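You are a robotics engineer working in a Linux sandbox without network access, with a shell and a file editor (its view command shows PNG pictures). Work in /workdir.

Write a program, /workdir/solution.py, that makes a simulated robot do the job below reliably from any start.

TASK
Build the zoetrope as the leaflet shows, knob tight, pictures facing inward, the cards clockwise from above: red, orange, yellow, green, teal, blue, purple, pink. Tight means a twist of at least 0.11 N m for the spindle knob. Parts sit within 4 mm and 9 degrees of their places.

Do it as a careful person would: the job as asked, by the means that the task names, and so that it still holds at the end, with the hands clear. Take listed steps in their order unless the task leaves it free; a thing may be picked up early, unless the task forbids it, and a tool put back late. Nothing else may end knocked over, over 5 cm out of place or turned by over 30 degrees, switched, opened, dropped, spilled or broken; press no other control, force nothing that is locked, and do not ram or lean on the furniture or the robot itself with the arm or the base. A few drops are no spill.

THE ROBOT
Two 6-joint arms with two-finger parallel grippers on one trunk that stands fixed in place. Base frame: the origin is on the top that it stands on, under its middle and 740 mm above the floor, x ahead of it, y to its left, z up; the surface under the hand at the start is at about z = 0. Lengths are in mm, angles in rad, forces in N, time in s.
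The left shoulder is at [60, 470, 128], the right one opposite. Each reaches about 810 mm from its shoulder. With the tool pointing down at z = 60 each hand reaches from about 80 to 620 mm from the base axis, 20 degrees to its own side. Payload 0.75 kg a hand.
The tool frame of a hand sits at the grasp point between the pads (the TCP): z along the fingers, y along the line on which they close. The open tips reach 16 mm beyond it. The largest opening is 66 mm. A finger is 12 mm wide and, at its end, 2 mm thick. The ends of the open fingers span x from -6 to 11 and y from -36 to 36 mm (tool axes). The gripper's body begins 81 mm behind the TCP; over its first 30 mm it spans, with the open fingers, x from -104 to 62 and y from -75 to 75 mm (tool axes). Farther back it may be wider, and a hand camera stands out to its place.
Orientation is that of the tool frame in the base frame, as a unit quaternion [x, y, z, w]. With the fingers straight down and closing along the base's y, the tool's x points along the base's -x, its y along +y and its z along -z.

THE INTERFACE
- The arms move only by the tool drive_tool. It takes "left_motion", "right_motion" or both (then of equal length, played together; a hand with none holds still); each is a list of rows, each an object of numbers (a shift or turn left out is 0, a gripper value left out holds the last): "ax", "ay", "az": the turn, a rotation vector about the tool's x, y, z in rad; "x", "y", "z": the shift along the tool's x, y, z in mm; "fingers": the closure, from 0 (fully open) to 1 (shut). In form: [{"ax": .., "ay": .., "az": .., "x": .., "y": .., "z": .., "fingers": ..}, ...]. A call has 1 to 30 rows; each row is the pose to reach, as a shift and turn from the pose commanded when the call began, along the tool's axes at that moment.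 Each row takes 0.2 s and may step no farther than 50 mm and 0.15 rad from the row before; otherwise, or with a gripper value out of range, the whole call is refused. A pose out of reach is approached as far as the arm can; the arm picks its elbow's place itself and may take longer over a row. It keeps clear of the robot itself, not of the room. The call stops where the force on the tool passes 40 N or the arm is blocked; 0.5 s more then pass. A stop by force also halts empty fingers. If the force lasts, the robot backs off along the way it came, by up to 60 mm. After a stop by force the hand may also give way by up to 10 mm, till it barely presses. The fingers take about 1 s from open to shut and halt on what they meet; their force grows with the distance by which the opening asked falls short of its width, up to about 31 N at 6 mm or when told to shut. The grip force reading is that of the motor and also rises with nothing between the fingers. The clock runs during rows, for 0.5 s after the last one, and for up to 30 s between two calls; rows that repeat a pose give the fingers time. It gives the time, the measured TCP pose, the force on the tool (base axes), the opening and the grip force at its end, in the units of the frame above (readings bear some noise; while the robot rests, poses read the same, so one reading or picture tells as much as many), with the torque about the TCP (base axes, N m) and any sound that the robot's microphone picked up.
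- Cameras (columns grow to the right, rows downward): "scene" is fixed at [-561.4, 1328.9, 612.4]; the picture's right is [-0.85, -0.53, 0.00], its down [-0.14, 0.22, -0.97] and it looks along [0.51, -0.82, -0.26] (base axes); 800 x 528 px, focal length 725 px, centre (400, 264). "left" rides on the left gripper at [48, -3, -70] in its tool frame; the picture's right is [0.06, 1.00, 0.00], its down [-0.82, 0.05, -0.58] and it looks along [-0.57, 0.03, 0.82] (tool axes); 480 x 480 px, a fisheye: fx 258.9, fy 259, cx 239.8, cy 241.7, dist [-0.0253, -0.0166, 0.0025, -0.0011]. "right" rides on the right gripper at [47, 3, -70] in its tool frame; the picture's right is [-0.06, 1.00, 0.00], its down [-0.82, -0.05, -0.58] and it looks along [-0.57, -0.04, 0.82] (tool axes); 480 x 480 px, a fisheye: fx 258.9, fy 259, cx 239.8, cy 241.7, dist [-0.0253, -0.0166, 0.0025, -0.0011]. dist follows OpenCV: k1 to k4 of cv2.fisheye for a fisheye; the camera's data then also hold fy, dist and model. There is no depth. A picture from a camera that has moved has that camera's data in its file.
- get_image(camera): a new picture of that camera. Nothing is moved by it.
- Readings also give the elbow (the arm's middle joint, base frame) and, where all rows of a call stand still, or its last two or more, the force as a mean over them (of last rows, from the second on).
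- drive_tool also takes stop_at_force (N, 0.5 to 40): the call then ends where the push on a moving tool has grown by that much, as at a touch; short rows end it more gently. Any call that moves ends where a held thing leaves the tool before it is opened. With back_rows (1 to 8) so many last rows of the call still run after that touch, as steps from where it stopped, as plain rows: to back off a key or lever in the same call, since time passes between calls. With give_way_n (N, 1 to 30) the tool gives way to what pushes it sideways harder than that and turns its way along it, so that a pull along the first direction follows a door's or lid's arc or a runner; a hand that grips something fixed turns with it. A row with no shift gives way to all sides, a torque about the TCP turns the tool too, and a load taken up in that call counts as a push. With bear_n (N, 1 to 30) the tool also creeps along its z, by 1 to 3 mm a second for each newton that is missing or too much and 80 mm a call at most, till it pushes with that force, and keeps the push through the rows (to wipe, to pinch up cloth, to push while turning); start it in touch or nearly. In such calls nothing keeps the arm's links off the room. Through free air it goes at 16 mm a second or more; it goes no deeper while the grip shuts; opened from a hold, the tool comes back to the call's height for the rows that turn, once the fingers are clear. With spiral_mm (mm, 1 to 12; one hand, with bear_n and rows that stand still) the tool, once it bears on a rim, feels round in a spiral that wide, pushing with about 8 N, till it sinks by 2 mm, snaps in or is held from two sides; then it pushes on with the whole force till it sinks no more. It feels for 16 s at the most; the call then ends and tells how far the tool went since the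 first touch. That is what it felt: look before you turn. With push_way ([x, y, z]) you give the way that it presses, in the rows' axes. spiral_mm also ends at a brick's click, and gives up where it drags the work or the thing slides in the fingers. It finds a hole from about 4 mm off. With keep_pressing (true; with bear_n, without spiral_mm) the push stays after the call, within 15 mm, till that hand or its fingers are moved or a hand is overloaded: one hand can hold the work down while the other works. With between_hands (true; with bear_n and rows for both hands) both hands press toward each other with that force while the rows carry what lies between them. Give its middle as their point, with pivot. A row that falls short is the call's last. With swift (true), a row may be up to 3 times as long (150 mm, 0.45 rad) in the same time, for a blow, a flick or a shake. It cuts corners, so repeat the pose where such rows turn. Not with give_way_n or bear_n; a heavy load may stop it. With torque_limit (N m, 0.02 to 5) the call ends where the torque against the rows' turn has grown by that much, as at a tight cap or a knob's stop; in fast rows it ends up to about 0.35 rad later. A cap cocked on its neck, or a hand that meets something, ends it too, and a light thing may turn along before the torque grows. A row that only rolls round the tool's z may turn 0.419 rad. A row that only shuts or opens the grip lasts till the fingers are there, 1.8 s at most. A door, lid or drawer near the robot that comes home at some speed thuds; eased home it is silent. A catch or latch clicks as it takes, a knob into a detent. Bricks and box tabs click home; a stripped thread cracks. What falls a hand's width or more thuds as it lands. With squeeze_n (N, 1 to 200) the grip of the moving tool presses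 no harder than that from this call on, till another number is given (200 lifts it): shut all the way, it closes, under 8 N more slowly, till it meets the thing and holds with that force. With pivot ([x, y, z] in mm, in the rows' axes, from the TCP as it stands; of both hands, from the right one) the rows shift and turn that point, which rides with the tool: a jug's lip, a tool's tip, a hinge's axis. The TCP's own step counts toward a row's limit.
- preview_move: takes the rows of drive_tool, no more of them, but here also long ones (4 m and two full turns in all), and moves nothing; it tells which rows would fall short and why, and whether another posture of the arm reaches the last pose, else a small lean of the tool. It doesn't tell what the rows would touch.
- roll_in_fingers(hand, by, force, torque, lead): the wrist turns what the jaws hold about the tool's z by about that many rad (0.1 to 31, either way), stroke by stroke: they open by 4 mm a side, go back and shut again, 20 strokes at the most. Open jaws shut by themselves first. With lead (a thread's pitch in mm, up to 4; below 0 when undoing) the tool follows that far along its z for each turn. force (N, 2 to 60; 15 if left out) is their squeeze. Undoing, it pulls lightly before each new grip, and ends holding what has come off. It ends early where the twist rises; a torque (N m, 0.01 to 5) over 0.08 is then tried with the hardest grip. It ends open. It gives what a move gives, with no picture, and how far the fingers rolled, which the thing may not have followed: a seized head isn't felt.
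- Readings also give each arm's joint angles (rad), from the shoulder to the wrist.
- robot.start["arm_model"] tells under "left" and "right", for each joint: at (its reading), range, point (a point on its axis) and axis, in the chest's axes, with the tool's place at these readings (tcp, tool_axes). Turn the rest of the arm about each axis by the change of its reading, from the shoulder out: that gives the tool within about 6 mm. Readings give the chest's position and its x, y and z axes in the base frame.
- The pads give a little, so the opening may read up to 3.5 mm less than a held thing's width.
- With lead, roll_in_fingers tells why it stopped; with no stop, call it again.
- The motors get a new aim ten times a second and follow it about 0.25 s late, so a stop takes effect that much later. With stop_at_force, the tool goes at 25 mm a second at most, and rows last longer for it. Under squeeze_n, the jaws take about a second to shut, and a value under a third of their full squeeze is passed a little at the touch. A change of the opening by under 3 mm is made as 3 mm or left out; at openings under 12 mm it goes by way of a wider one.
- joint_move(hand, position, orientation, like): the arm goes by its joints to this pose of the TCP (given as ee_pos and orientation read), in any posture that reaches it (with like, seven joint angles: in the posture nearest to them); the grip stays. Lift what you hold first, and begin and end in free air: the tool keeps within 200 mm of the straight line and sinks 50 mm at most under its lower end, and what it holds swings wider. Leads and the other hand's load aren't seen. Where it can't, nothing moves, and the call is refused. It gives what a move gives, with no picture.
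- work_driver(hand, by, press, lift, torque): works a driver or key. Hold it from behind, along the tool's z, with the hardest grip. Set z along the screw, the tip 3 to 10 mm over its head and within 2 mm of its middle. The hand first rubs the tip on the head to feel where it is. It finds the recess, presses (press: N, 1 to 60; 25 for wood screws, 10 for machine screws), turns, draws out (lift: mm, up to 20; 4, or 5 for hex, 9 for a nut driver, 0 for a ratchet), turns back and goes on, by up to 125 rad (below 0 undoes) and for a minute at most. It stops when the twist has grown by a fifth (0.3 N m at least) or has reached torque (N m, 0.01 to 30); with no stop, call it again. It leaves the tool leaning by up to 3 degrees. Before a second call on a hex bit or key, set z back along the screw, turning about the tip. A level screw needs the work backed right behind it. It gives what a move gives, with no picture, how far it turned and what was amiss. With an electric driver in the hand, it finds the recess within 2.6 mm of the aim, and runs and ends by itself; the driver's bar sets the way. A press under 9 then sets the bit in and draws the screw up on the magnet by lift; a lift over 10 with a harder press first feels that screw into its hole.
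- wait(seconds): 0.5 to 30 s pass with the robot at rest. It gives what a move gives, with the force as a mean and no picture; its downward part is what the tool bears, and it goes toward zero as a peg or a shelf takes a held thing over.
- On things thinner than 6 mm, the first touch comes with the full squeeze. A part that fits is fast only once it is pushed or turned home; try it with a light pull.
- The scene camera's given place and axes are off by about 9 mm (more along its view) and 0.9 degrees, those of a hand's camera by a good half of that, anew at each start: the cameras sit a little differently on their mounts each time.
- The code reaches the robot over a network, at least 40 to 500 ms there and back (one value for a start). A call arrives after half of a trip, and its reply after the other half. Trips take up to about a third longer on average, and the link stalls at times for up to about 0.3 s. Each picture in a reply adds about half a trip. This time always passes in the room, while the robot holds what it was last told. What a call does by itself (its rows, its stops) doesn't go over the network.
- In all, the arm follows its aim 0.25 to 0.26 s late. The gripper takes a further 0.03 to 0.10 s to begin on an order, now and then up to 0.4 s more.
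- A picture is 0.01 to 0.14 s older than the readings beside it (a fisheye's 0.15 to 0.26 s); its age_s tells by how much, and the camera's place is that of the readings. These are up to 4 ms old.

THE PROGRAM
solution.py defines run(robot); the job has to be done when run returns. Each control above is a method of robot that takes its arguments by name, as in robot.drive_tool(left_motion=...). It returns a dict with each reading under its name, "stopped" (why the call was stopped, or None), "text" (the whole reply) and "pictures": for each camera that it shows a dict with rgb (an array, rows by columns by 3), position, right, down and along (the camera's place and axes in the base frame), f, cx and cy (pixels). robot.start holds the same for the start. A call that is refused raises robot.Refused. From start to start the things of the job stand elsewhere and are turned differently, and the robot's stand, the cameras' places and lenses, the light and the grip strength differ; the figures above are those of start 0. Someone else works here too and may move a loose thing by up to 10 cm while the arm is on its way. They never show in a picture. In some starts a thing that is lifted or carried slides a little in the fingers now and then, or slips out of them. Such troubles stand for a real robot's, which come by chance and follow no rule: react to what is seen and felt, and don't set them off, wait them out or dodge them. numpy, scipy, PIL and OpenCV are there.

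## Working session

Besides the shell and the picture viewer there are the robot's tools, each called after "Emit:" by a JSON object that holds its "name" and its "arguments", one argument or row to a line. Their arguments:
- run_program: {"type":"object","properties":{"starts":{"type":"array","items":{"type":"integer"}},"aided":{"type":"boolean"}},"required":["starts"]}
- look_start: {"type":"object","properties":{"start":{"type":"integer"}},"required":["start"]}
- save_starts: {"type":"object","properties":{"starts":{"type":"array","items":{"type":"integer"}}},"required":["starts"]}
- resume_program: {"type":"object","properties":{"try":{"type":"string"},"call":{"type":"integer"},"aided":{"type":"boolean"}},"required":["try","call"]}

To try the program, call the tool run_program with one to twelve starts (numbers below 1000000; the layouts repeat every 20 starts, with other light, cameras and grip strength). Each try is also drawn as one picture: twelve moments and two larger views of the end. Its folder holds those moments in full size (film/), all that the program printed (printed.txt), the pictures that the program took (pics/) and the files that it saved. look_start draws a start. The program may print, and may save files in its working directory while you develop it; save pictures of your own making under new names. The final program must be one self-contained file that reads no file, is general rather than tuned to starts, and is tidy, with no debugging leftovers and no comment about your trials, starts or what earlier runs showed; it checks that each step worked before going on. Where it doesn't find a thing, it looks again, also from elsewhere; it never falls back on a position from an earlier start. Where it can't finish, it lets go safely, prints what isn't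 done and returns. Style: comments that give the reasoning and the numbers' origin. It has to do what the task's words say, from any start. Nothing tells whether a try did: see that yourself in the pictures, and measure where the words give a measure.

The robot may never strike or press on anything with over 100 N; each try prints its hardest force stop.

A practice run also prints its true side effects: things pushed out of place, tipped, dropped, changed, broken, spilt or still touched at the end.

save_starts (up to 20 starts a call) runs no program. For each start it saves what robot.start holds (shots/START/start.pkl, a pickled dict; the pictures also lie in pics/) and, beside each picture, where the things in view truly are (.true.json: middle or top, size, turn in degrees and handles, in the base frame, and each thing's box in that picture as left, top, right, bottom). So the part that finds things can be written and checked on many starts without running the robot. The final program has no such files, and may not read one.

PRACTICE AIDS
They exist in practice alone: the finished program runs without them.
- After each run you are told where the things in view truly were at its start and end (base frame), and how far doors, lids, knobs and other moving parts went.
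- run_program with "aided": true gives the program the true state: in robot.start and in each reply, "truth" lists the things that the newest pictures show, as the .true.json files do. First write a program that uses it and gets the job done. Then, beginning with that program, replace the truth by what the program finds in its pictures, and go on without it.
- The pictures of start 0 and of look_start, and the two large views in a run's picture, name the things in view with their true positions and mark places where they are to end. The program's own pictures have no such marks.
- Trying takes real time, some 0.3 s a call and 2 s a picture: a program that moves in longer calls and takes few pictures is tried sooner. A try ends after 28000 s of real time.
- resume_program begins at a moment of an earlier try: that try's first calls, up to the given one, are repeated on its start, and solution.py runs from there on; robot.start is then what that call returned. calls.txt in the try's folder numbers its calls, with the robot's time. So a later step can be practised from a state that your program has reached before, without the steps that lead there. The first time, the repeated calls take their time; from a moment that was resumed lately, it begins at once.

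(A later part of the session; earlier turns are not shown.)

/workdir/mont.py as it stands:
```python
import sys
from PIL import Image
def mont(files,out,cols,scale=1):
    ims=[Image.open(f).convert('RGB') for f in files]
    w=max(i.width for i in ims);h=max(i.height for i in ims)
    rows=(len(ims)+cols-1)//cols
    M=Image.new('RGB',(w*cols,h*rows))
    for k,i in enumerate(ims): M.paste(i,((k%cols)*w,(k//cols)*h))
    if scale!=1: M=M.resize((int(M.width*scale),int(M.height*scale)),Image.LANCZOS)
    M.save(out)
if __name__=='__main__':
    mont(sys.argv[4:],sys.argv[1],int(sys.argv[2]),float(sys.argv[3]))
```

View /workdir/v/a.png

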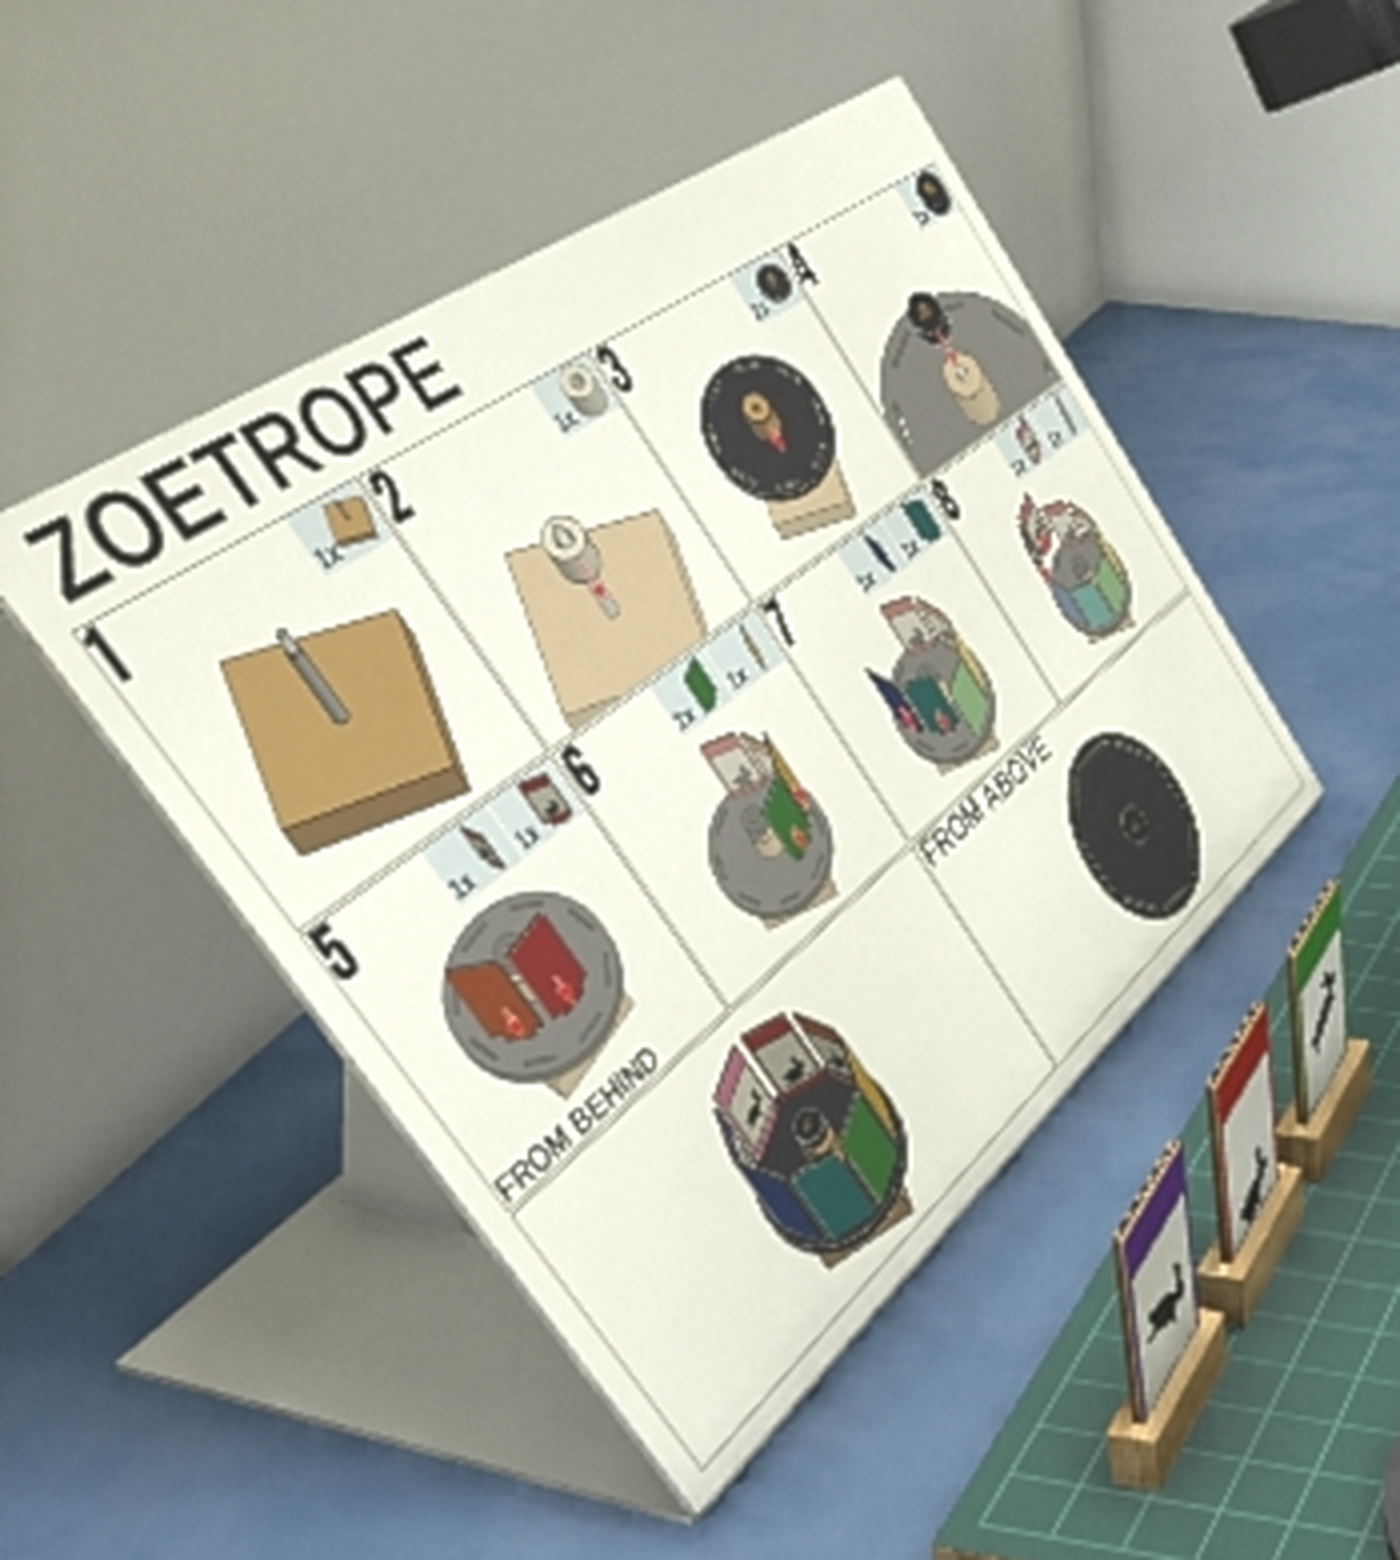

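View /workdir/v/b.png

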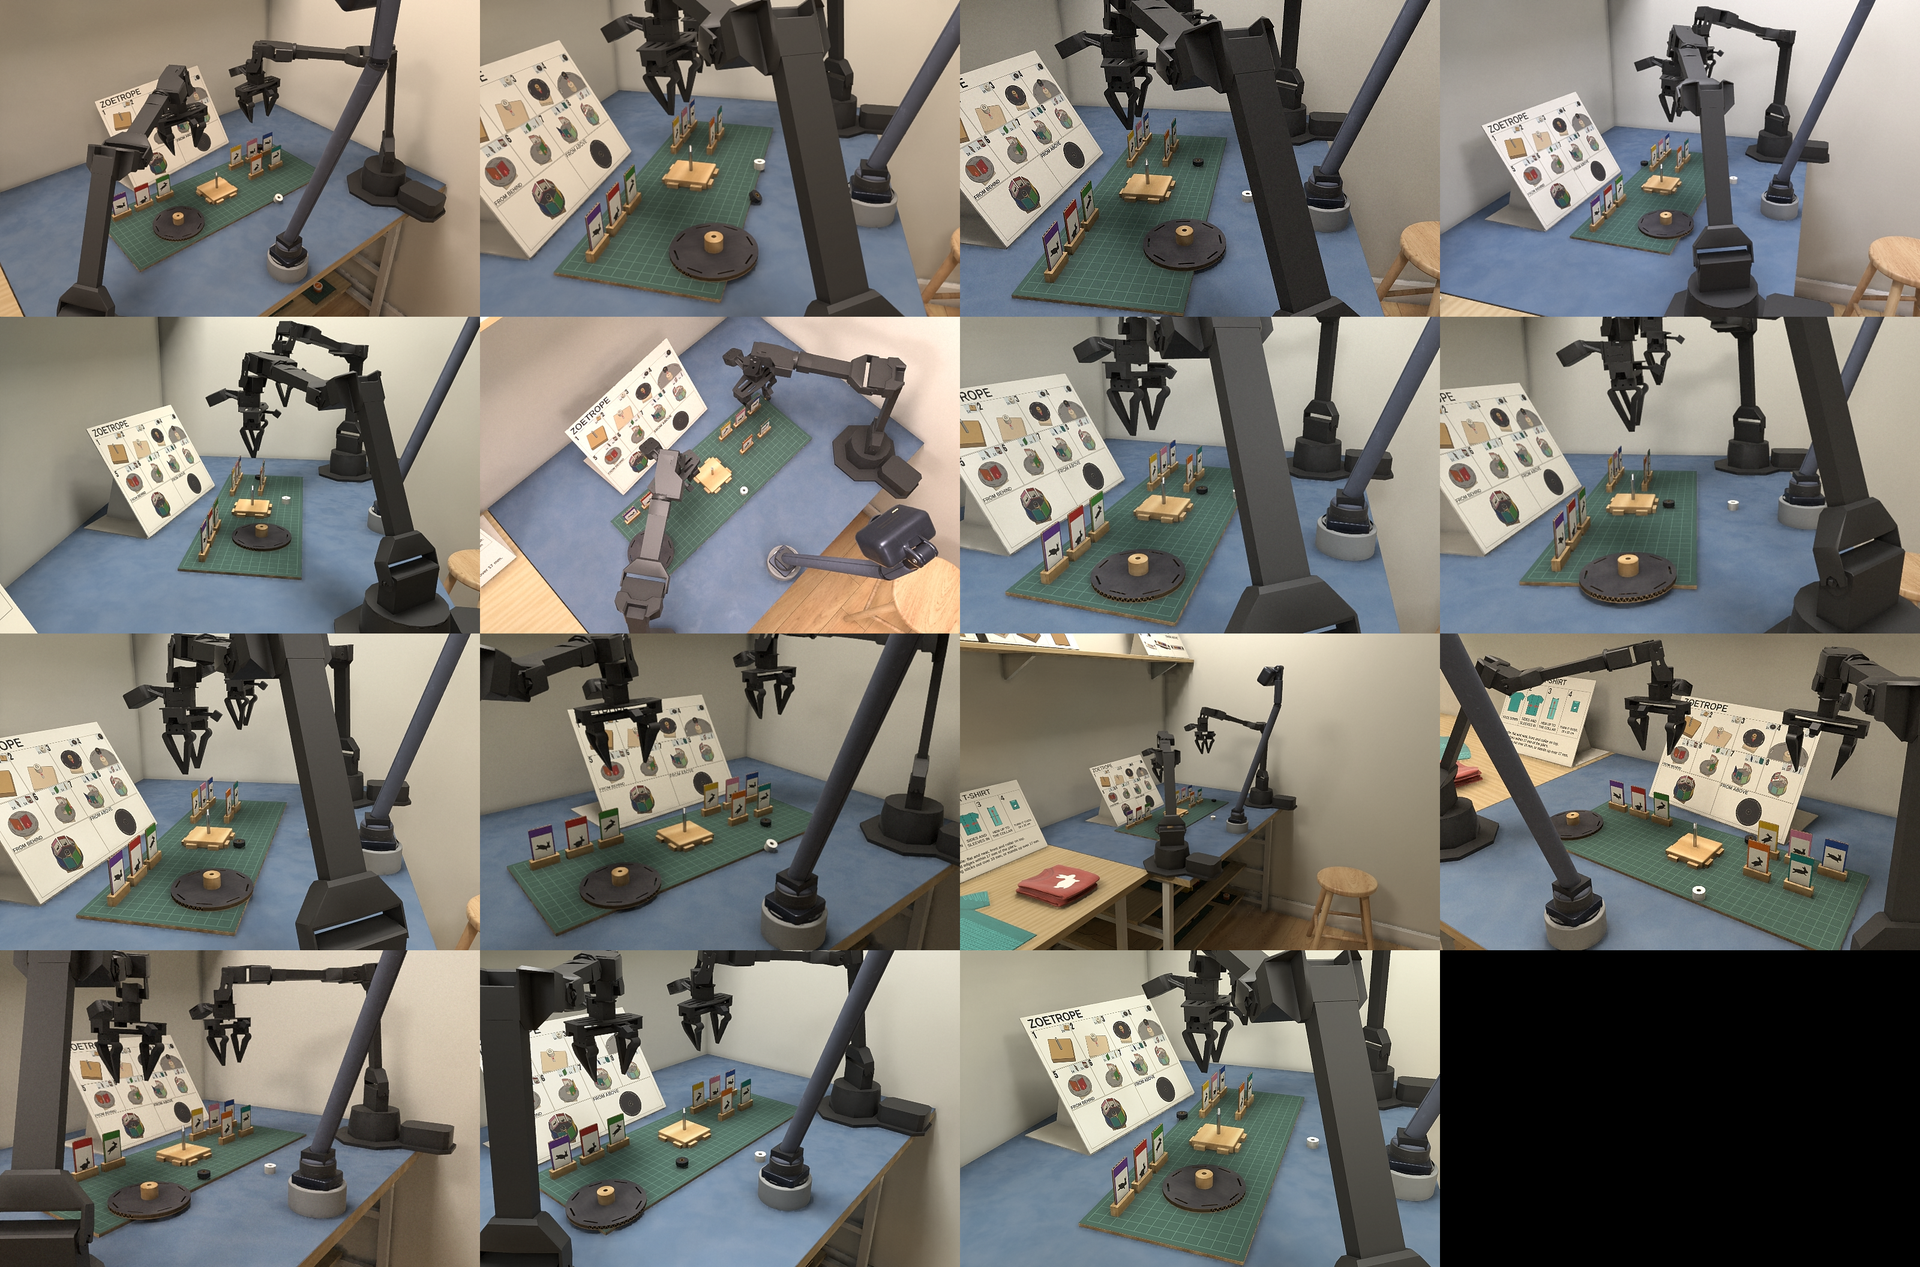

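View /workdir/runs/002_start1/pics/000_scene.png

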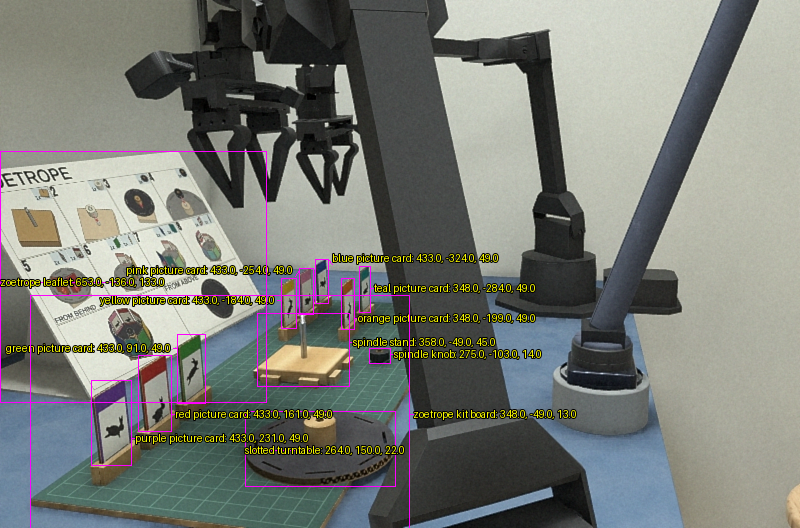

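```bash
cd /workdir; cat > solution.py <<'E'
import numpy as np, os, sys, pickle, time
from scipy.spatial.transform import Rotation as Rot
def down(yaw):
    return Rot.from_euler('z',yaw,degrees=True).as_matrix()@np.diag([-1.,1,-1])
def run(robot):
    print(os.getcwd(), os.listdir('.'), sys.version, os.path.exists('/workdir/mont.py'), [a for a in dir(robot) if a[0]!='_'])
    s=robot.start
    print(s.get('truth'))
    cmd={h:(np.array(s[h+'_ee_pos']),Rot.from_quat(s[h+'_orientation']).as_matrix()) for h in('left','right')}
    log=[]
    def move(h,p,R,f=None,hold=0,**k):
        p0,R0=cmd[h]
        d=R0.T@(np.array(p)-p0); rv=Rot.from_matrix(R0.T@R).as_rotvec()
        n=int(max(np.linalg.norm(d)/25,np.linalg.norm(rv)/.12))+1
        rows=[]
        for i in list(range(1,n+1))+[n]*hold:
            r=dict(zip(('x','y','z','ax','ay','az'),map(float,np.r_[d,rv]*i/n)))
            if f is not None:r['fingers']=f
            rows.append(r)
        t=time.time()
        r=robot.drive_tool(**{h+'_motion':rows},**k)
        cmd[h]=(np.array(p,float),R)
        Rm=Rot.from_quat(r[h+'_orientation']).as_matrix()
        print(h,'t',r['time_s'],'cmd',np.round(p,1),'err',np.round(np.array(r[h+'_ee_pos'])-p,1),np.round(Rot.from_matrix(Rm@R.T).as_rotvec(degrees=True),2),'F',r[h+'_ft_force'],r[h+'_grip_width'],r['stopped'],list(r['pictures']),round(time.time()-t,2))
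        return r
    def pic(h):
        t=time.time()
        r=robot.get_image(camera=h); log.append(r); print('pic',len(log),time.time()-t); return r
    r=move('left',[300,200,200],down(0)); print(r['text'],r.keys())
    r=pic('left'); print(r['text'],r.keys())
    move('left',[290,150,120],down(0)); pic('left')
    move('left',[290,150,80],down(0)); pic('left')
    move('left',[290,150,80],down(0),f=.5,hold=3); pic('left')
    move('left',[290,150,80],down(0),f=1,hold=3); pic('left')
    move('left',[290,150,160],down(0),f=0)
    move('left',[433,161,130],down(90)); pic('left')
    move('left',[300,250,220],down(0))
    move('right',[358,-49,200],down(0)); pic('right')
    move('right',[358,-49,120],down(0)); pic('right')
    for dx in (1,2,3,4,5,6,5,4,3,2,1,0):
        move('right',[358+dx,-49,120],down(0))
    for dx in (1,2,3,4,5,6,5,4,3,2,1,0):
        move('right',[358,-49+dx,120],down(0))
    for dx in (1,2,3,4,5,6,5,4,3,2,1,0):
        move('right',[358,-49,120+dx],down(0))
    pic('right')
    move('right',[358,-49,160],down(0))
    move('right',[280,-103,160],down(0))
    move('right',[280,-103,60],down(0)); pic('right')
    move('right',[280,-103,160],down(0))
    move('right',[200,-113,160],down(0)); pic('right')
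    pickle.dump(log,open('log.pkl','wb'))
E
```

```text
(no output)
```

Emit:
{"name": "run_program", "arguments": {
  "starts": [1],
  "aided": true
}}

```text
start 1: the program ran to its end; ended at 57 s after 62 calls; force stops 0; side effects: none; picture: runs/003_start1/film.png
truly, at the start (base frame, mm): bearing collar middle [135.0, -113.0, 8.0], turned 36.0 degrees; slotted turntable middle [264.0, 150.0, 22.0], turned -115.0 degrees; red picture card middle [433.0, 161.0, 49.0], turned -90.0 degrees; orange picture card middle [348.0, -199.0, 49.0], turned -90.0 degrees; yellow picture card middle [433.0, -184.0, 49.0], turned -90.0 degrees; green picture card middle [433.0, 91.0, 49.0], turned -90.0 degrees; teal picture card middle [348.0, -284.0, 49.0], turned -90.0 degrees; blue picture card middle [433.0, -324.0, 49.0], turned -90.0 degrees; purple picture card middle [433.0, 231.0, 49.0], turned -90.0 degrees; pink picture card middle [433.0, -254.0, 49.0], turned -90.0 degrees; spindle knob middle [275.0, -103.0, 14.0], turned 178.0 degrees; spindle stand middle [358.0, -49.0, 45.0], turned -90.0 degrees; zoetrope kit board middle [348.0, -49.0, 13.0], turned -90.0 degrees; zoetrope leaflet middle [653.0, -136.0, 133.0], turned -94.0 degrees
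truly, at the end (base frame, mm): bearing collar middle [135.0, -113.0, 8.0], turned 36.0 degrees; slotted turntable middle [264.0, 150.0, 22.0], turned -115.0 degrees; red picture card middle [433.0, 161.0, 49.0], turned -90.0 degrees; orange picture card middle [348.0, -199.0, 49.0], turned -90.0 degrees; yellow picture card middle [433.0, -184.0, 49.0], turned -90.0 degrees; green picture card middle [433.0, 91.0, 49.0], turned -90.0 degrees; teal picture card middle [348.0, -284.0, 49.0], turned -90.0 degrees; blue picture card middle [433.0, -324.0, 49.0], turned -90.0 degrees; purple picture card middle [433.0, 231.0, 49.0], turned -90.0 degrees; pink picture card middle [433.0, -254.0, 49.0], turned -90.0 degrees; spindle knob middle [275.0, -103.0, 14.0], turned 178.0 degrees; spindle stand middle [358.0, -49.0, 45.0], turned -90.0 degrees; zoetrope kit board middle [348.0, -49.0, 13.0], turned -90.0 degrees; zoetrope leaflet middle [653.0, -136.0, 133.0], turned -94.0 degrees
None [] 1.66
right t 36.7 cmd [358 -45 120] err [ 0.9  0.1 -1.4] [-0.34  0.11 -0.11] F [-0.9, -1.7, 0.3] 66.1 None [] 0.94
right t 37.5 cmd [358 -46 120] err [ 1.   0.8 -3.2] [-0.34  0.11 -0.11] F [2.5, 1.8, 1.3] 66.1 None [] 0.98
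right t 38.3 cmd [358 -47 120] err [ 1.   1.7 -3.4] [-0.34  0.11 -0.11] F [1.9, 3.5, 1.5] 66.1 None [] 0.81
right t 39.1 cmd [358 -48 120] err [ 0.5  1.9 -4.7] [-0.46  0.23 -0.11] F [3.2, 3.5, 0.8] 66.1 None [] 0.84
right t 39.9 cmd [358 -49 120] err [ 0.3  2.7 -5.6] [-0.57  0.34 -0.11] F [2.9, 4.8, 0.5] 66.1 None [] 0.83
right t 40.7 cmd [358 -49 121] err [-0.2  2.1 -7.2] [-0.69  0.23 -0.11] F [3.3, 5.3, 0.3] 66.1 None [] 0.86
right t 41.5 cmd [358 -49 122] err [-0.4  1.6 -8.1] [-0.8   0.46 -0.11] F [1.4, 3.1, -0.3] 66.1 None [] 1.62
right t 42.3 cmd [358 -49 123] err [-0.9  0.6 -8.8] [-1.15  0.57 -0.11] F [-1.5, -2.0, -1.7] 66.1 None [] 0.89
right t 43.1 cmd [358 -49 124] err [-0.8  0.7 -9.5] [-1.03  0.57 -0.11] F [-0.7, -1.0, -0.8] 66.1 None [] 0.85
right t 43.9 cmd [358 -49 125] err [ -0.5   0.4 -10. ] [-1.15  0.57 -0.11] F [-0.3, -0.5, -2.6] 66.1 None [] 0.88
right t 44.7 cmd [358 -49 126] err [ -0.8  -0.1 -10.6] [-1.26  0.69 -0.11] F [-0.5, -0.2, -2.0] 66.1 None [] 0.95
right t 45.5 cmd [358 -49 125] err [-0.5 -0.4 -9.3] [-1.26  0.69 -0.11] F [0.3, 0.2, -0.6] 66.1 None [] 0.86
right t 46.3 cmd [358 -49 124] err [-0.4 -0.3 -8. ] [-1.15  0.57 -0.11] F [0.3, -0.9, -1.8] 66.1 None [] 0.82
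right t 47.1 cmd [358 -49 123] err [-0.1  0.1 -6.8] [-1.03  0.46 -0.11] F [2.5, 2.6, 0.4] 66.1 None [] 1.59
right t 48.0 cmd [358 -49 122] err [-0.1  0.4 -7.7] [-0.92  0.46 -0.11] F [3.1, 3.5, 0.5] 66.1 None [] 0.93
right t 48.8 cmd [358 -49 121] err [ 0.1  0.6 -7.8] [-0.8   0.46 -0.11] F [2.9, 4.9, 0.5] 66.1 None [] 0.87
right t 49.6 cmd [358 -49 120] err [ 0.1  0.6 -6.8] [-0.8   0.46 -0.11] F [3.3, 4.0, 0.7] 66.1 None [] 0.85
pic 9 1.389451503753662
right t 50.7 cmd [358 -49 160] err [ -1.4  -1.7 -14.9] [-1.49  0.92 -0.11] F [0.1, 1.2, -2.1] 66.1 None [] 1.26
right t 52.1 cmd [ 280 -103  160] err [ 2.4  0.7 -6. ] [-0.8   0.34 -0.11] F [2.0, 4.3, 0.4] 66.1 None [] 1.92
right t 53.7 cmd [ 280 -103   60] err [1.9 0.6 4.6] [ 0.46 -0.46  0.  ] F [0.1, 0.1, 0.5] 66.1 None [] 2.58
pic 10 1.5070319175720215
right t 55.5 cmd [ 280 -103  160] err [ 0.5 -2.9 -8.2] [-1.15  0.46 -0.23] F [0.6, -0.3, -1.5] 66.1 None [] 1.81
right t 56.9 cmd [ 200 -113  160] err [ 0.8  0.2 -4.9] [-0.8  0.   0. ] F [2.2, 4.5, 0.3] 66.1 None [] 1.54
pic 11 1.347966194152832
```

```bash
cd /workdir; ls -R runs/003_start1 | head -50; cut -c1-900 runs/003_start1/printed.txt | head -90; head -5 runs/003_start1/calls.txt | cut -c1-300
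```

```text
runs/003_start1:
calls.txt
film
film.png
log.pkl
pics
printed.txt
solution.py

runs/003_start1/film:
00_0s.png
01_6s.png
02_13s.png
03_19s.png
04_24s.png
05_30s.png
06_30s.png
07_35s.png
08_41s.png
09_46s.png
10_52s.png
11_57s.png

runs/003_start1/pics:
000_left.json
000_left.png
000_right.json
000_right.png
000_scene.json
000_scene.png
002_left.json
002_left.png
004_left.json
004_left.png
006_left.json
006_left.png
009_left.json
009_left.png
011_left.json
011_left.png
015_left.json
015_left.png
019_right.json
019_right.png
021_right.json
021_right.png
063_right.json
063_right.png
068_right.json
068_right.png
/workdir/runs/003_start1 ['.link', 'solution.py', 'printed.txt', 'pics'] 3.13.15 (main, Aug  5 2026, 12:25:43) [GCC 15.3.0] True ['Refused', 'start']
[{'name': 'bearing collar', 'centre': [135.0, -113.0, 8.0], 'size': [24.0, 23.0, 16.0], 'yaw': 36.0, 'tilt': 0, 'foot_top_z': [0.0, 16.0]}, {'name': 'slotted turntable', 'centre': [264.0, 150.0, 22.0], 'size': [144.0, 144.0, 30.0], 'yaw': -115.0, 'tilt': 0, 'foot_top_z': [7.0, 37.0]}, {'name': 'red picture card', 'centre': [433.0, 161.0, 49.0], 'size': [44.0, 3.0, 80.0], 'yaw': -90.0, 'tilt': 1, 'foot_top_z': [9.0, 89.0]}, {'name': 'orange picture card', 'centre': [348.0, -199.0, 49.0], 'size': [44.0, 3.0, 80.0], 'yaw': -90.0, 'tilt': 1, 'foot_top_z': [9.0, 89.0]}, {'name': 'yellow picture card', 'centre': [433.0, -184.0, 49.0], 'size': [44.0, 3.0, 80.0], 'yaw': -90.0, 'tilt': 1, 'foot_top_z': [9.0, 89.0]}, {'name': 'green picture card', 'centre': [433.0, 91.0, 49.0], 'size': [44.0, 3.0, 80.0], 'yaw': -90.0, 'tilt': 1, 'foot_top_z': [9.0, 89.0]}, {'name': 'teal picture card', 'centre': [
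left t 1.6 cmd [300 200 200] err [ 1.2  0.3 -0.4] [0.   0.11 0.  ] F [2.7, -3.2, 1.9] 66.1 None [] 1.77
time_s: 1.6
left_ee_pos: [301.2, 200.3, 199.6]
left_orientation: [0.0, 1.0, 0.0, -0.001]
left_ft_force: [2.7, -3.2, 1.9]
left_torque: [0.05, 0.02, 0.04]
left_grip_width: 66.1
left_finger_force: 0.0
left_joint angles: [0.84, 0.014, 0.0, 1.651, 0.002, 1.48, 0.838]
left_elbow: [101.9, 422.9, 426.8]
right_ee_pos: [365.7, -199.8, 221.7]
right_orientation: [-0.003, 1.0, -0.005, -0.006]
right_ft_force: [0.3, 0.8, 0.9]
right_torque: [-0.01, 0.04, -0.02]
right_grip_width: 66.1
right_finger_force: 0.0
right_joint angles: [0.724, 0.176, 0.0, 1.365, 0.0, 1.616, 0.717]
right_elbow: [144.0, -396.1, 413.1]
left joints allow a turn about the tool's z of: [3.84, -2.094]
chest position: [0.0, 0.0, 128.0]
chest axes: [[1.0, 0.0, 0.0], [0.0, 1.0, 0.0], [0.0, 0.0, 1.0]] dict_keys(['stopped', 'text', 'time_s', 'left_ee_pos', 'left_orientation', 'left_ft_force', 'left_torque', 'left_grip_width', 'left_finger_force', 'left_joint angles', 'left_elbow', 'right_ee_pos', 'right_orientation', 'right_ft_force', 'right_torque', 'right_grip_width', 'right_finger_force', 'right_joint angles', 'right_elbow', "left joints allow a turn about the tool's z of", 'chest position', 'chest axes', 'truth', 'pictures'])
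pic 1 1.6603145599365234
taken dict_keys(['stopped', 'text', 'taken', 'truth', 'pictures'])
left t 3.1 cmd [290 150 120] err [0.5 0.7 4.7] [-0.92 -0.46 -0.11] F [-0.4, -0.5, 1.3] 66.1 None [] 1.6
pic 2 1.5662813186645508
left t 4.3 cmd [290 150  80] err [ 1.6 -1.1  5.9] [-0.8  -0.46 -0.11] F [0.0, -0.4, 1.4] 66.1 None [] 1.2
pic 3 1.5861537456512451
left t 6.2 cmd [290 150  80] err [ 1.6 -0.9  3.7] [-0.57 -0.34 -0.11] F [-0.9, 0.5, 0.7] 32.9 None [] 1.82
pic 4 2.132634162902832
left t 8.2 cmd [290 150  80] err [ 2.  -0.7  3.4] [-0.57 -0.46  0.  ] F [0.0, -0.8, 1.5] 0.0 None [] 1.66
pic 5 1.5300309658050537
left t 9.7 cmd [290 150 160] err [-0.5  2.7 -9.9] [0.92 0.57 0.11] F [-0.1, -0.5, -2.7] 65.7 None [] 1.66
left t 13.1 cmd [433 161 130] err [-2.7  1.4  1.1] [-0.24 -0.08 -0.16] F [-3.6, 4.5, -1.2] 65.7 None [] 3.89
pic 6 2.8327291011810303
left t 16.7 cmd [300 250 220] err [ 2.5 -2.3 -1.6] [-0.11  0.23  0.57] F [2.5, -3.0, 0.6] 65.7 None [] 4.16
right t 18.7 cmd [358 -49 200] err [-1.6  1.5  1.1] [-0.11  0.    0.11] F [-3.7, -5.0, -2.3] 66.1 None [] 2.38
pic 7 2.108929395675659
right t 20.3 cmd [358 -49 120] err [ -1.    1.7 -11. ] [-1.15  0.69  0.11] F [4.5, 5.7, 0.2] 66.1 None [] 1.78
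pic 8 1.617976188659668
right t 21.2 cmd [359 -49 120] err [ -2.    1.2 -10.7] [-1.15  0.69  0.  ] F [-0.3, 1.2, -1.4] 66.1 None [] 0.99
right t 22.0 cmd [360 -49 120] err [-1.8  0.4 -9.8] [-1.15  0.69 -0.11] F [0.0, -0.8, -1.9] 66.1 None [] 0.88
right t 22.8 cmd [361 -49 120] err [-2.3  0.8 -8.8] [-1.03  0.57  0.  ] F [-0.9, -1.8, -2.1] 66.1 None [] 0.89
right t 23.6 cmd [362 -49 120] err [-2.6  0.6 -8.4] [-0.92  0.46 -0.11] F [0.1, 0.0, -1.9] 66.1 None [] 0.96
right t 24.4 cmd [363 -49 120] err [-2.7  0.  -7.9] [-0.8   0.46 -0.11] F [-0.9, -1.8, -2.4] 66.1 None [] 0.91
right t 25.2 cmd [364 -49 120] err [-2.5  1.  -4.7] [-0.57  0.34  0.  ] F [-2.2, -2.8, -1.7] 66.1 None [] 2.07
right t 26.0 cmd [363 -49 120] err [-1.   0.4 -3.9] [-0.57  0.34 -0.11] F [-1.1, -1.6, -1.5] 66.1 None [] 0.79
right t 26.8 cmd [362 -49 120] err [ 0.1  0.4 -3.8] [-0.57  0.34 -0.11] F [1.4, 1.0, 0.4] 66.1 None [] 0.77
right t 27.6 cmd [361 -49 120] err [ 1.1  0.4 -3.8] [-0.57  0.34 -0.11] F [1.3, 1.6, 0.1] 66.1 None [] 0.9
right t 28.4 cmd [360 -49 120] err [ 2.5  0.7 -5.1] [-0.46  0.23 -0.11] F [2.1, 3.8, 0.8] 66.1 None [] 0.89
right t 29.3 cmd [359 -49 120] err [ 2.6 -0.5 -7.8] [-0.8   0.34 -0.11] F [5.2, 4.4, -0.2] 66.1 None [] 0.91
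right t 30.1 cmd [358 -49 120] err [ 2.2 -1.  -9.7] [-1.03  0.57 -0.11] F [4.3, 4.7, 0.5] 66.1 None [] 0.94
right t 31.1 cmd [358 -48 120] err [ 1.5 -1.6 -9.4] [-1.03  0.57 -0.11] F [3.5, 2.8, -0.9] 66.1 None [] 1.84
right t 31.9 cmd [358 -47 120] err [ 1.  -2.3 -9.4] [-1.03  0.57 -0.11] F [0.5, -0.3, -2.2] 66.1 None [] 0.88
right t 32.7 cmd [358 -46 120] err [ 1.4 -2.4 -7.3] [-0.8   0.46 -0.11] F [-1.0, -2.5, -1.7] 66.1 None [] 0.99
right t 33.5 cmd [358 -45 120] err [ 1.8 -2.6 -4.5] [-0.57  0.34 -0.11] F [-0.9, -2.1, -1.1] 66.1 None [] 0.83
right t 34.3 cmd [358 -44 120] err [ 1.7 -1.8 -1.3] [-0.34  0.11 -0.11] F [-3.8, -3.7, -1.6] 66.1 None [] 0.82
right t 35.1 cmd [358 -43 120] err [ 1.2 -2.3 -1.2] [-0.34  0.11 -0.11] F [-2.0, -2.5, -0.1] 66.1 None [] 0.89
right t 35.9 cmd [358 -44 120] err [ 0.8 -0.9 -1.4] [-0.34  0.11 -0.11] F [-2.4, -4.5, -0.9] 66.1 None [] 1.66
right t 36.7 cmd [358 -45 120] err [ 0.9  0.1 -1.4] [-0.34  0.11 -0.11] F [-0.9, -1.7, 0.3] 66.1 None [] 0.94
right t 37.5 cmd [358 -46 120] err [ 1.   0.8 -3.2] [-0.34  0.11 -0.11] F [2.5, 1.8, 1.3] 66.1 None [] 0.98
right t 38.3 cmd [358 -47 120] err [ 1.   1.7 -3.4] [-0.34  0.11 -0.11] F [1.9, 3.5, 1.5] 66.1 None [] 0.81
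right t 39.1 cmd [358 -48 120] err [ 0.5  1.9 -4.7] [-0.46  0.23 -0.11] F [3.2, 3.5, 0.8] 66.1 None [] 0.84
right t 39.9 cmd [358 -49 120] err [ 0.3  2.7 -5.6] [-0.57  0.34 -0.11] F [2.9, 4.8, 0.5] 66.1 None [] 0.83
right t 40.7 cmd [358 -49 121] err [-0.2  2.1 -7.2] [-0.69  0.23 -0.11] F [3.3, 5.3, 0.3] 66.1 None [] 0.86
right t 41.5 cmd [358 -49 122] err [-0.4  1.6 -8.1] [-0.8   0.46 -0.11] F [1.4, 3.1, -0.3] 66.1 None [] 1.62
right t 42.3 cmd [358 -49 123] err [-0.9  0.6 -8.8] [-1.15  0.57 -0.11] F [-1.5, -2.0, -1.7] 66.1 None [] 0.89
right t 43.1 cmd [358 -49 124] err [-0.8  0.7 -9.5] [-1.03  0.57 -0.11] F [-0.7, -1.0, -0.8] 66.1 None [] 0.85
right t 43.9 cmd [358 -49 125] err [ -0.5   0.4 -10. ] [-1.15  0.57 -0.11] F [-0.3, -0.5, -2.6] 66.1 None [] 0.88
right t 44.7 cmd [358 -49 126] err [ -0.8  -0.1 -10.6] [-1.26  0.69 -0.11] F [-0.5, -0.2, -2.0] 66.1 None [] 0.95
right t 45.5 cmd [358 -49 125] err [-0.5 -0.4 -9.3] [-1.26  0.69 -0.11] F [0.3, 0.2, -0.6] 66.1 None [] 0.86
right t 46.3 cmd [358 -49 124] err [-0.4 -0.3 -8. ] [-1.15  0.57 -0.11] F [0.3, -0.9, -1.8] 66.1 None [] 0.82
right t 47.1 cmd [358 -49 123] err [-0.1  0.1 -6.8] [-1.03  0.46 -0.11] F [2.5, 2.6, 0.4] 66.1 None [] 1.59
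right t 48.0 cmd [358 -49 122] err [-0.1  0.4 -7.7] [-0.92  0.46 -0.11] F [3.1, 3.5, 0.5] 66.1 None [] 0.93
right t 48.8 cmd [358 -49 121] err [ 0.1  0.6 -7.8] [-0.8   0.46 -0.11] F [2.9, 4.9, 0.5] 66.1 None [] 0.87
right t 49.6 cmd [358 -49 120] err [ 0.1  0.6 -6.8] [-0.8   0.46 -0.11] F [3.3, 4.0, 0.7] 66.1 None [] 0.85
pic 9 1.389451503753662
right t 50.7 cmd [358 -49 160] err [ -1.4  -1.7 -14.9] [-1.49  0.92 -0.11] F [0.1, 1.2, -2.1] 66.1 None [] 1.26
right t 52.1 cmd [ 280 -103  160] err [ 2.4  0.7 -6. ] [-0.8   0.34 -0.11] F [2.0, 4.3, 0.4] 66.1 None [] 1.92
right t 53.7 cmd [ 280 -103   60] err [1.9 0.6 4.6] [ 0.46 -0.46  0.  ] F [0.1, 0.1, 0.5] 66.1 None [] 2.58
pic 10 1.5070319175720215
right t 55.5 cmd [ 280 -103  160] err [ 0.5 -2.9 -8.2] [-1.15  0.46 -0.23] F [0.6, -0.3, -1.5] 66.1 None [] 1.81
right t 56.9 cmd [ 200 -113  160] err [ 0.8  0.2 -4.9] [-0.8  0.   0. ] F [2.2, 4.5, 0.3] 66.1 None [] 1.54
pic 11 1.347966194152832
1 1.6 s drive_tool
2 1.7 s get_image
3 3.1 s drive_tool
4 3.2 s get_image
5 4.3 s drive_tool
```

```bash
cd /workdir; R=runs/003_start1/pics; python3 mont.py v/b.png 4 1 $R/{002,004,006,009,011,015}_left.png $R/{019,021,063,068}_right.png; ls $R | tail -5; cat $R/021_right.json
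```

```text
063_right.png
068_right.json
068_right.png
071_right.json
071_right.png
{"position": [310.0, -42.3, 179.3], "right": [0.0587, 0.9981, -0.0203], "down": [0.8231, -0.0369, 0.5668], "along": [0.5649, -0.0499, -0.8237], "f": 258.9, "cx": 239.8, "cy": 241.7, "fy": 259.0, "dist": [-0.0253, -0.0166, 0.0025, -0.0011], "model": "fisheye", "age_s": 0.239}
```

View /workdir/v/b.png

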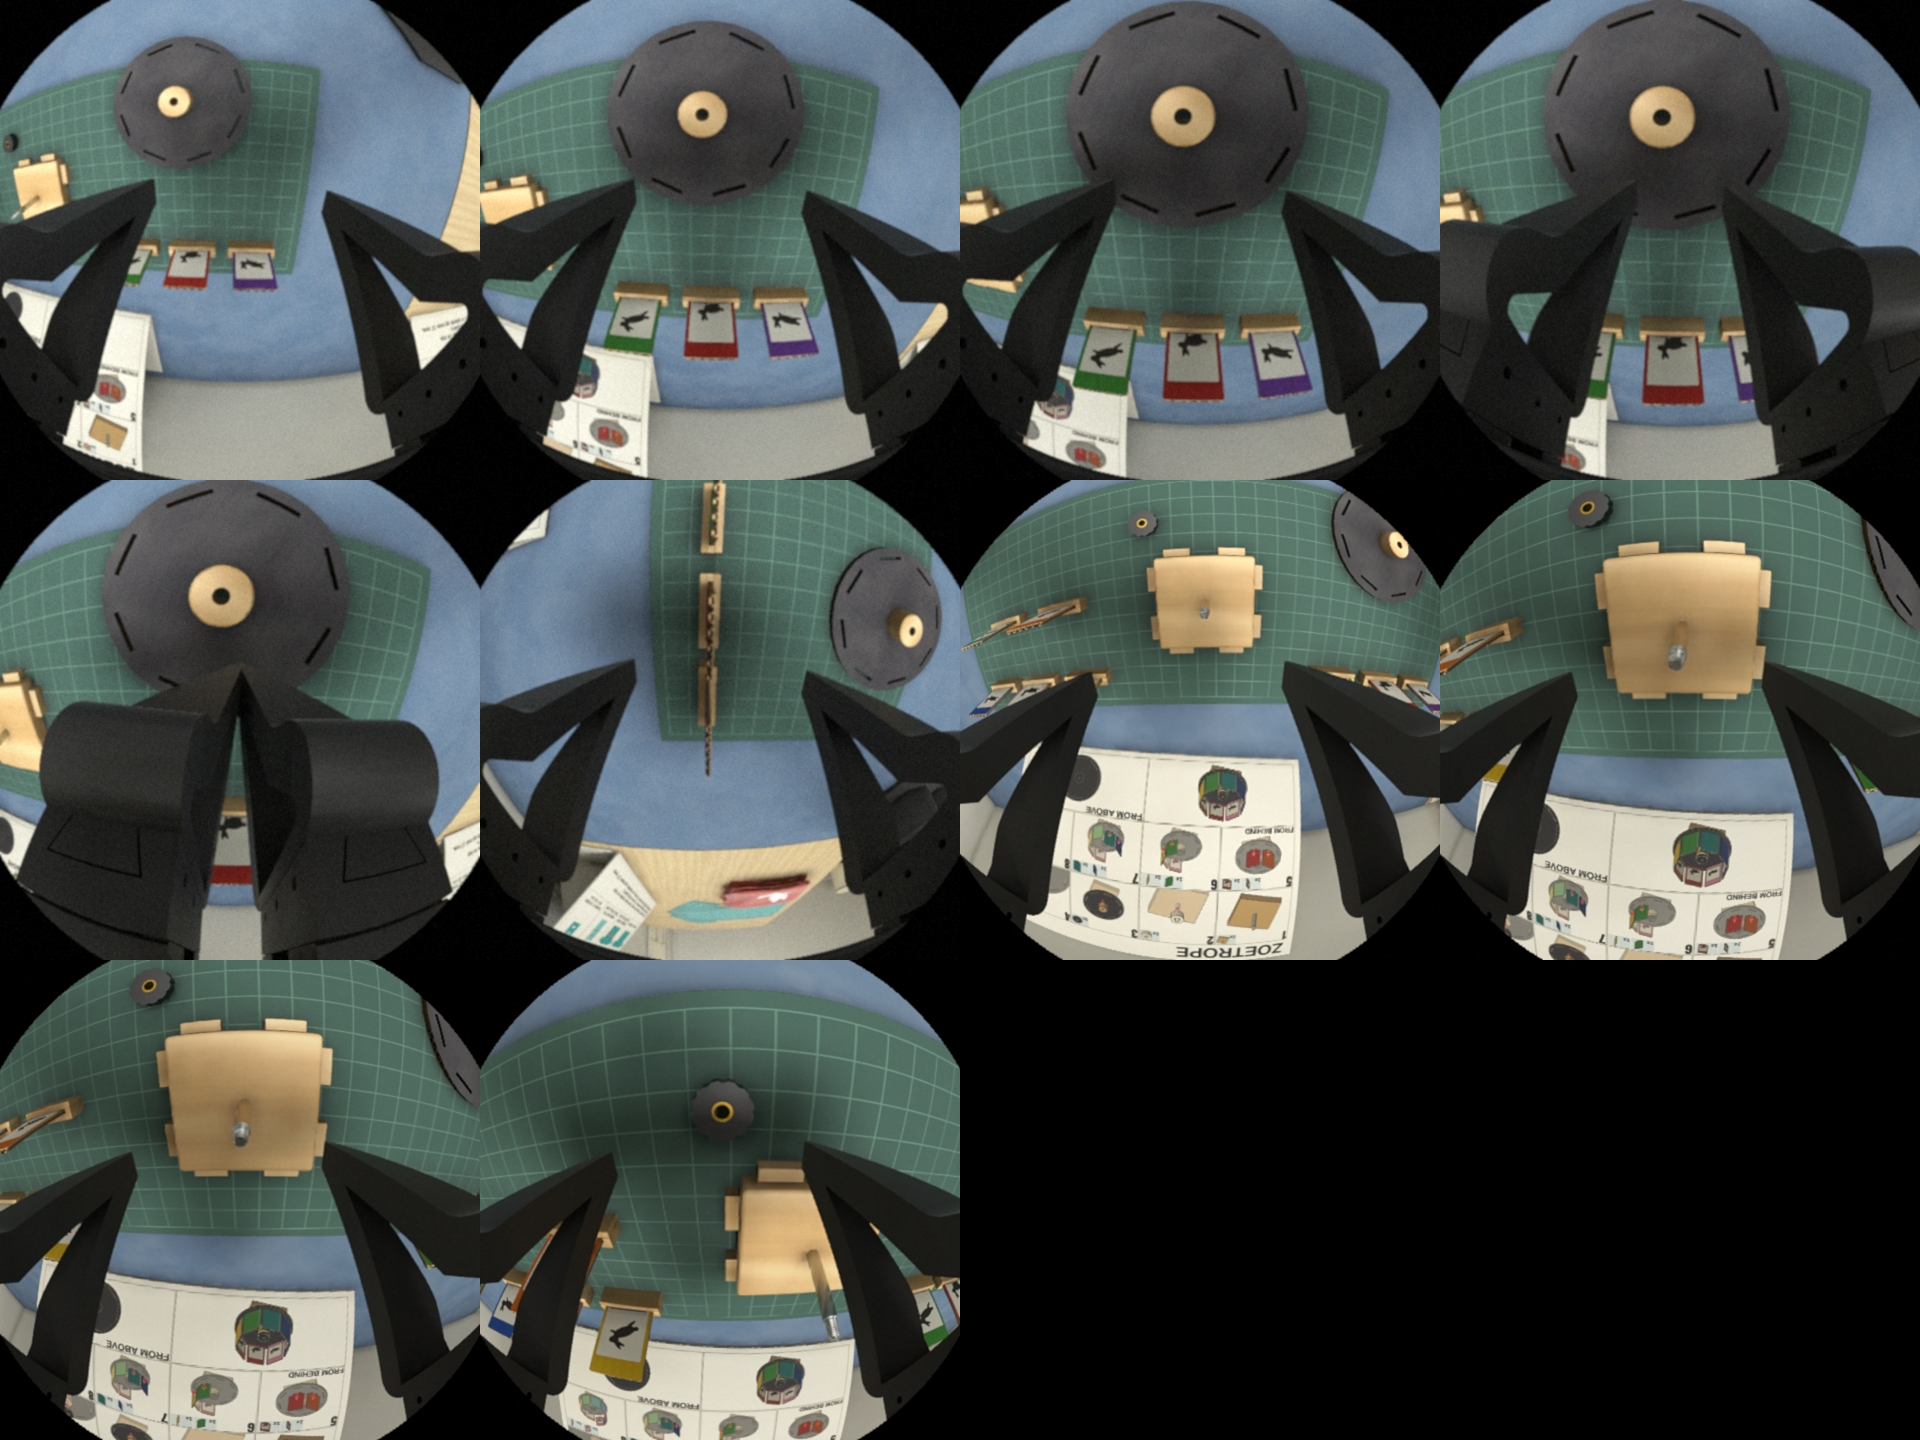

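```bash
mkdir -p /workdir/src; cd /workdir; cat > dev.py <<'E'
import json,numpy as np,cv2,pickle,glob,os,re
from PIL import Image
def load(f):
    f=f.replace('.png','').replace('.json','')
    d=json.load(open(f+'.json')); d={k:(np.array(v) if isinstance(v,list) else v) for k,v in d.items()}
    d['rgb']=np.array(Image.open(f+'.png').convert('RGB')); return d
def truth(i):
    t={}
    for c in ('scene','left','right'):
        for th in json.load(open(f'/workdir/shots/{i%20}/pics/000_{c}.true.json'))['things']: t[th['name']]=th
    return t
def save(ims,out,cols=3,scale=1):
    ims=[np.dstack([i]*3) if i.ndim==2 else i for i in ims]
    ims=[np.clip(i,0,255).astype(np.uint8) for i in ims]
    if scale!=1: ims=[cv2.resize(i,None,fx=scale,fy=scale,interpolation=cv2.INTER_CUBIC if scale>1 else cv2.INTER_AREA) for i in ims]
    h=max(i.shape[0] for i in ims);w=max(i.shape[1] for i in ims);rows=(len(ims)+cols-1)//cols
    M=np.zeros((h*rows,w*min(cols,len(ims)),3),np.uint8)
    for k,i in enumerate(ims): M[(k//cols)*h:(k//cols)*h+i.shape[0],(k%cols)*w:(k%cols)*w+i.shape[1]]=i
    Image.fromarray(M).save(out)
E
python3 - <<'E'
import sys; sys.path.insert(0,'/workdir')
from dev import *
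for i in range(0,20,2):
    for h in('left','right'):
        p=load(f'/workdir/shots/{i}/pics/000_{h}'); s=pickle.load(open(f'/workdir/shots/{i}/start.pkl','rb'))
        from scipy.spatial.transform import Rotation as Rot
        R=Rot.from_quat(s[h+'_orientation']).as_matrix()
        print(i,h,p['f'],p['fy'],p['cx'],p['cy'],p['dist'],np.round(R.T@(p['position']-s[h+'_ee_pos']),1),np.round(R.T@p['right'],3),np.round(R.T@p['along'],3))
save([load(f'/workdir/shots/{i}/pics/000_{h}')['rgb'] for i in range(4,20) for h in ('right',)],'/workdir/v/a.png',4,.8)
E
```

```text
0 left 258.9 259.0 239.8 241.7 [-0.0253 -0.0166  0.0025 -0.0011] [ 47.4  -3.4 -70.6] [ 0.062  0.998 -0.001] [-0.574  0.036  0.818]
0 right 258.9 259.0 239.8 241.7 [-0.0253 -0.0166  0.0025 -0.0011] [ 46.2   3.  -69.4] [-0.06   0.998  0.   ] [-0.574 -0.035  0.818]
2 left 258.9 259.0 239.8 241.7 [-0.0253 -0.0166  0.0025 -0.0011] [ 47.4  -3.1 -70.8] [0.059 0.998 0.002] [-0.574  0.032  0.818]
2 right 258.9 259.0 239.8 241.7 [-0.0253 -0.0166  0.0025 -0.0011] [ 46.6   2.4 -69.6] [-0.061  0.998  0.002] [-0.575 -0.037  0.817]
4 left 258.9 259.0 239.8 241.7 [-0.0253 -0.0166  0.0025 -0.0011] [ 46.9  -2.6 -71.3] [ 0.06   0.998 -0.002] [-0.572  0.036  0.82 ]
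4 right 258.9 259.0 239.8 241.7 [-0.0253 -0.0166  0.0025 -0.0011] [ 48.1   3.9 -70. ] [-0.061  0.998  0.001] [-0.573 -0.035  0.819]
6 left 258.9 259.0 239.8 241.7 [-0.0253 -0.0166  0.0025 -0.0011] [ 47.6  -2.4 -71.1] [0.061 0.998 0.001] [-0.573  0.035  0.819]
6 right 258.9 259.0 239.8 241.7 [-0.0253 -0.0166  0.0025 -0.0011] [ 47.8   2.3 -69.8] [-0.06   0.998  0.001] [-0.573 -0.035  0.819]
8 left 258.9 259.0 239.8 241.7 [-0.0253 -0.0166  0.0025 -0.0011] [ 46.7  -3.5 -71.2] [ 0.059  0.998 -0.   ] [-0.572  0.034  0.82 ]
8 right 258.9 259.0 239.8 241.7 [-0.0253 -0.0166  0.0025 -0.0011] [ 46.3   3.1 -69.8] [-0.061  0.998  0.001] [-0.572 -0.036  0.819]
10 left 258.9 259.0 239.8 241.7 [-0.0253 -0.0166  0.0025 -0.0011] [ 47.7  -2.4 -71.1] [0.06  0.998 0.   ] [-0.574  0.034  0.818]
10 right 258.9 259.0 239.8 241.7 [-0.0253 -0.0166  0.0025 -0.0011] [ 47.9   2.3 -69.7] [-0.061  0.998  0.001] [-0.574 -0.035  0.818]
12 left 258.9 259.0 239.8 241.7 [-0.0253 -0.0166  0.0025 -0.0011] [ 46.8  -2.9 -70.8] [ 0.061  0.998 -0.001] [-0.574  0.036  0.818]
12 right 258.9 259.0 239.8 241.7 [-0.0253 -0.0166  0.0025 -0.0011] [ 47.4   3.6 -70. ] [-0.062  0.998  0.001] [-0.573 -0.036  0.818]
14 left 258.9 259.0 239.8 241.7 [-0.0253 -0.0166  0.0025 -0.0011] [ 47.7  -2.9 -71. ] [ 0.06   0.998 -0.001] [-0.574  0.035  0.818]
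14 right 258.9 259.0 239.8 241.7 [-0.0253 -0.0166  0.0025 -0.0011] [ 47.2   2.3 -69.9] [-0.061  0.998  0.   ] [-0.575 -0.035  0.817]
16 left 258.9 259.0 239.8 241.7 [-0.0253 -0.0166  0.0025 -0.0011] [ 47.1  -3.6 -71.3] [ 0.06   0.998 -0.001] [-0.575  0.035  0.818]
16 right 258.9 259.0 239.8 241.7 [-0.0253 -0.0166  0.0025 -0.0011] [ 46.2   3.4 -69.9] [-0.061  0.998 -0.001] [-0.575 -0.034  0.817]
18 left 258.9 259.0 239.8 241.7 [-0.0253 -0.0166  0.0025 -0.0011] [ 47.7  -2.9 -71.4] [0.059 0.998 0.001] [-0.573  0.033  0.819]
18 right 258.9 259.0 239.8 241.7 [-0.0253 -0.0166  0.0025 -0.0011] [ 47.5   1.8 -69.8] [-0.06   0.998  0.002] [-0.573 -0.036  0.819]
```

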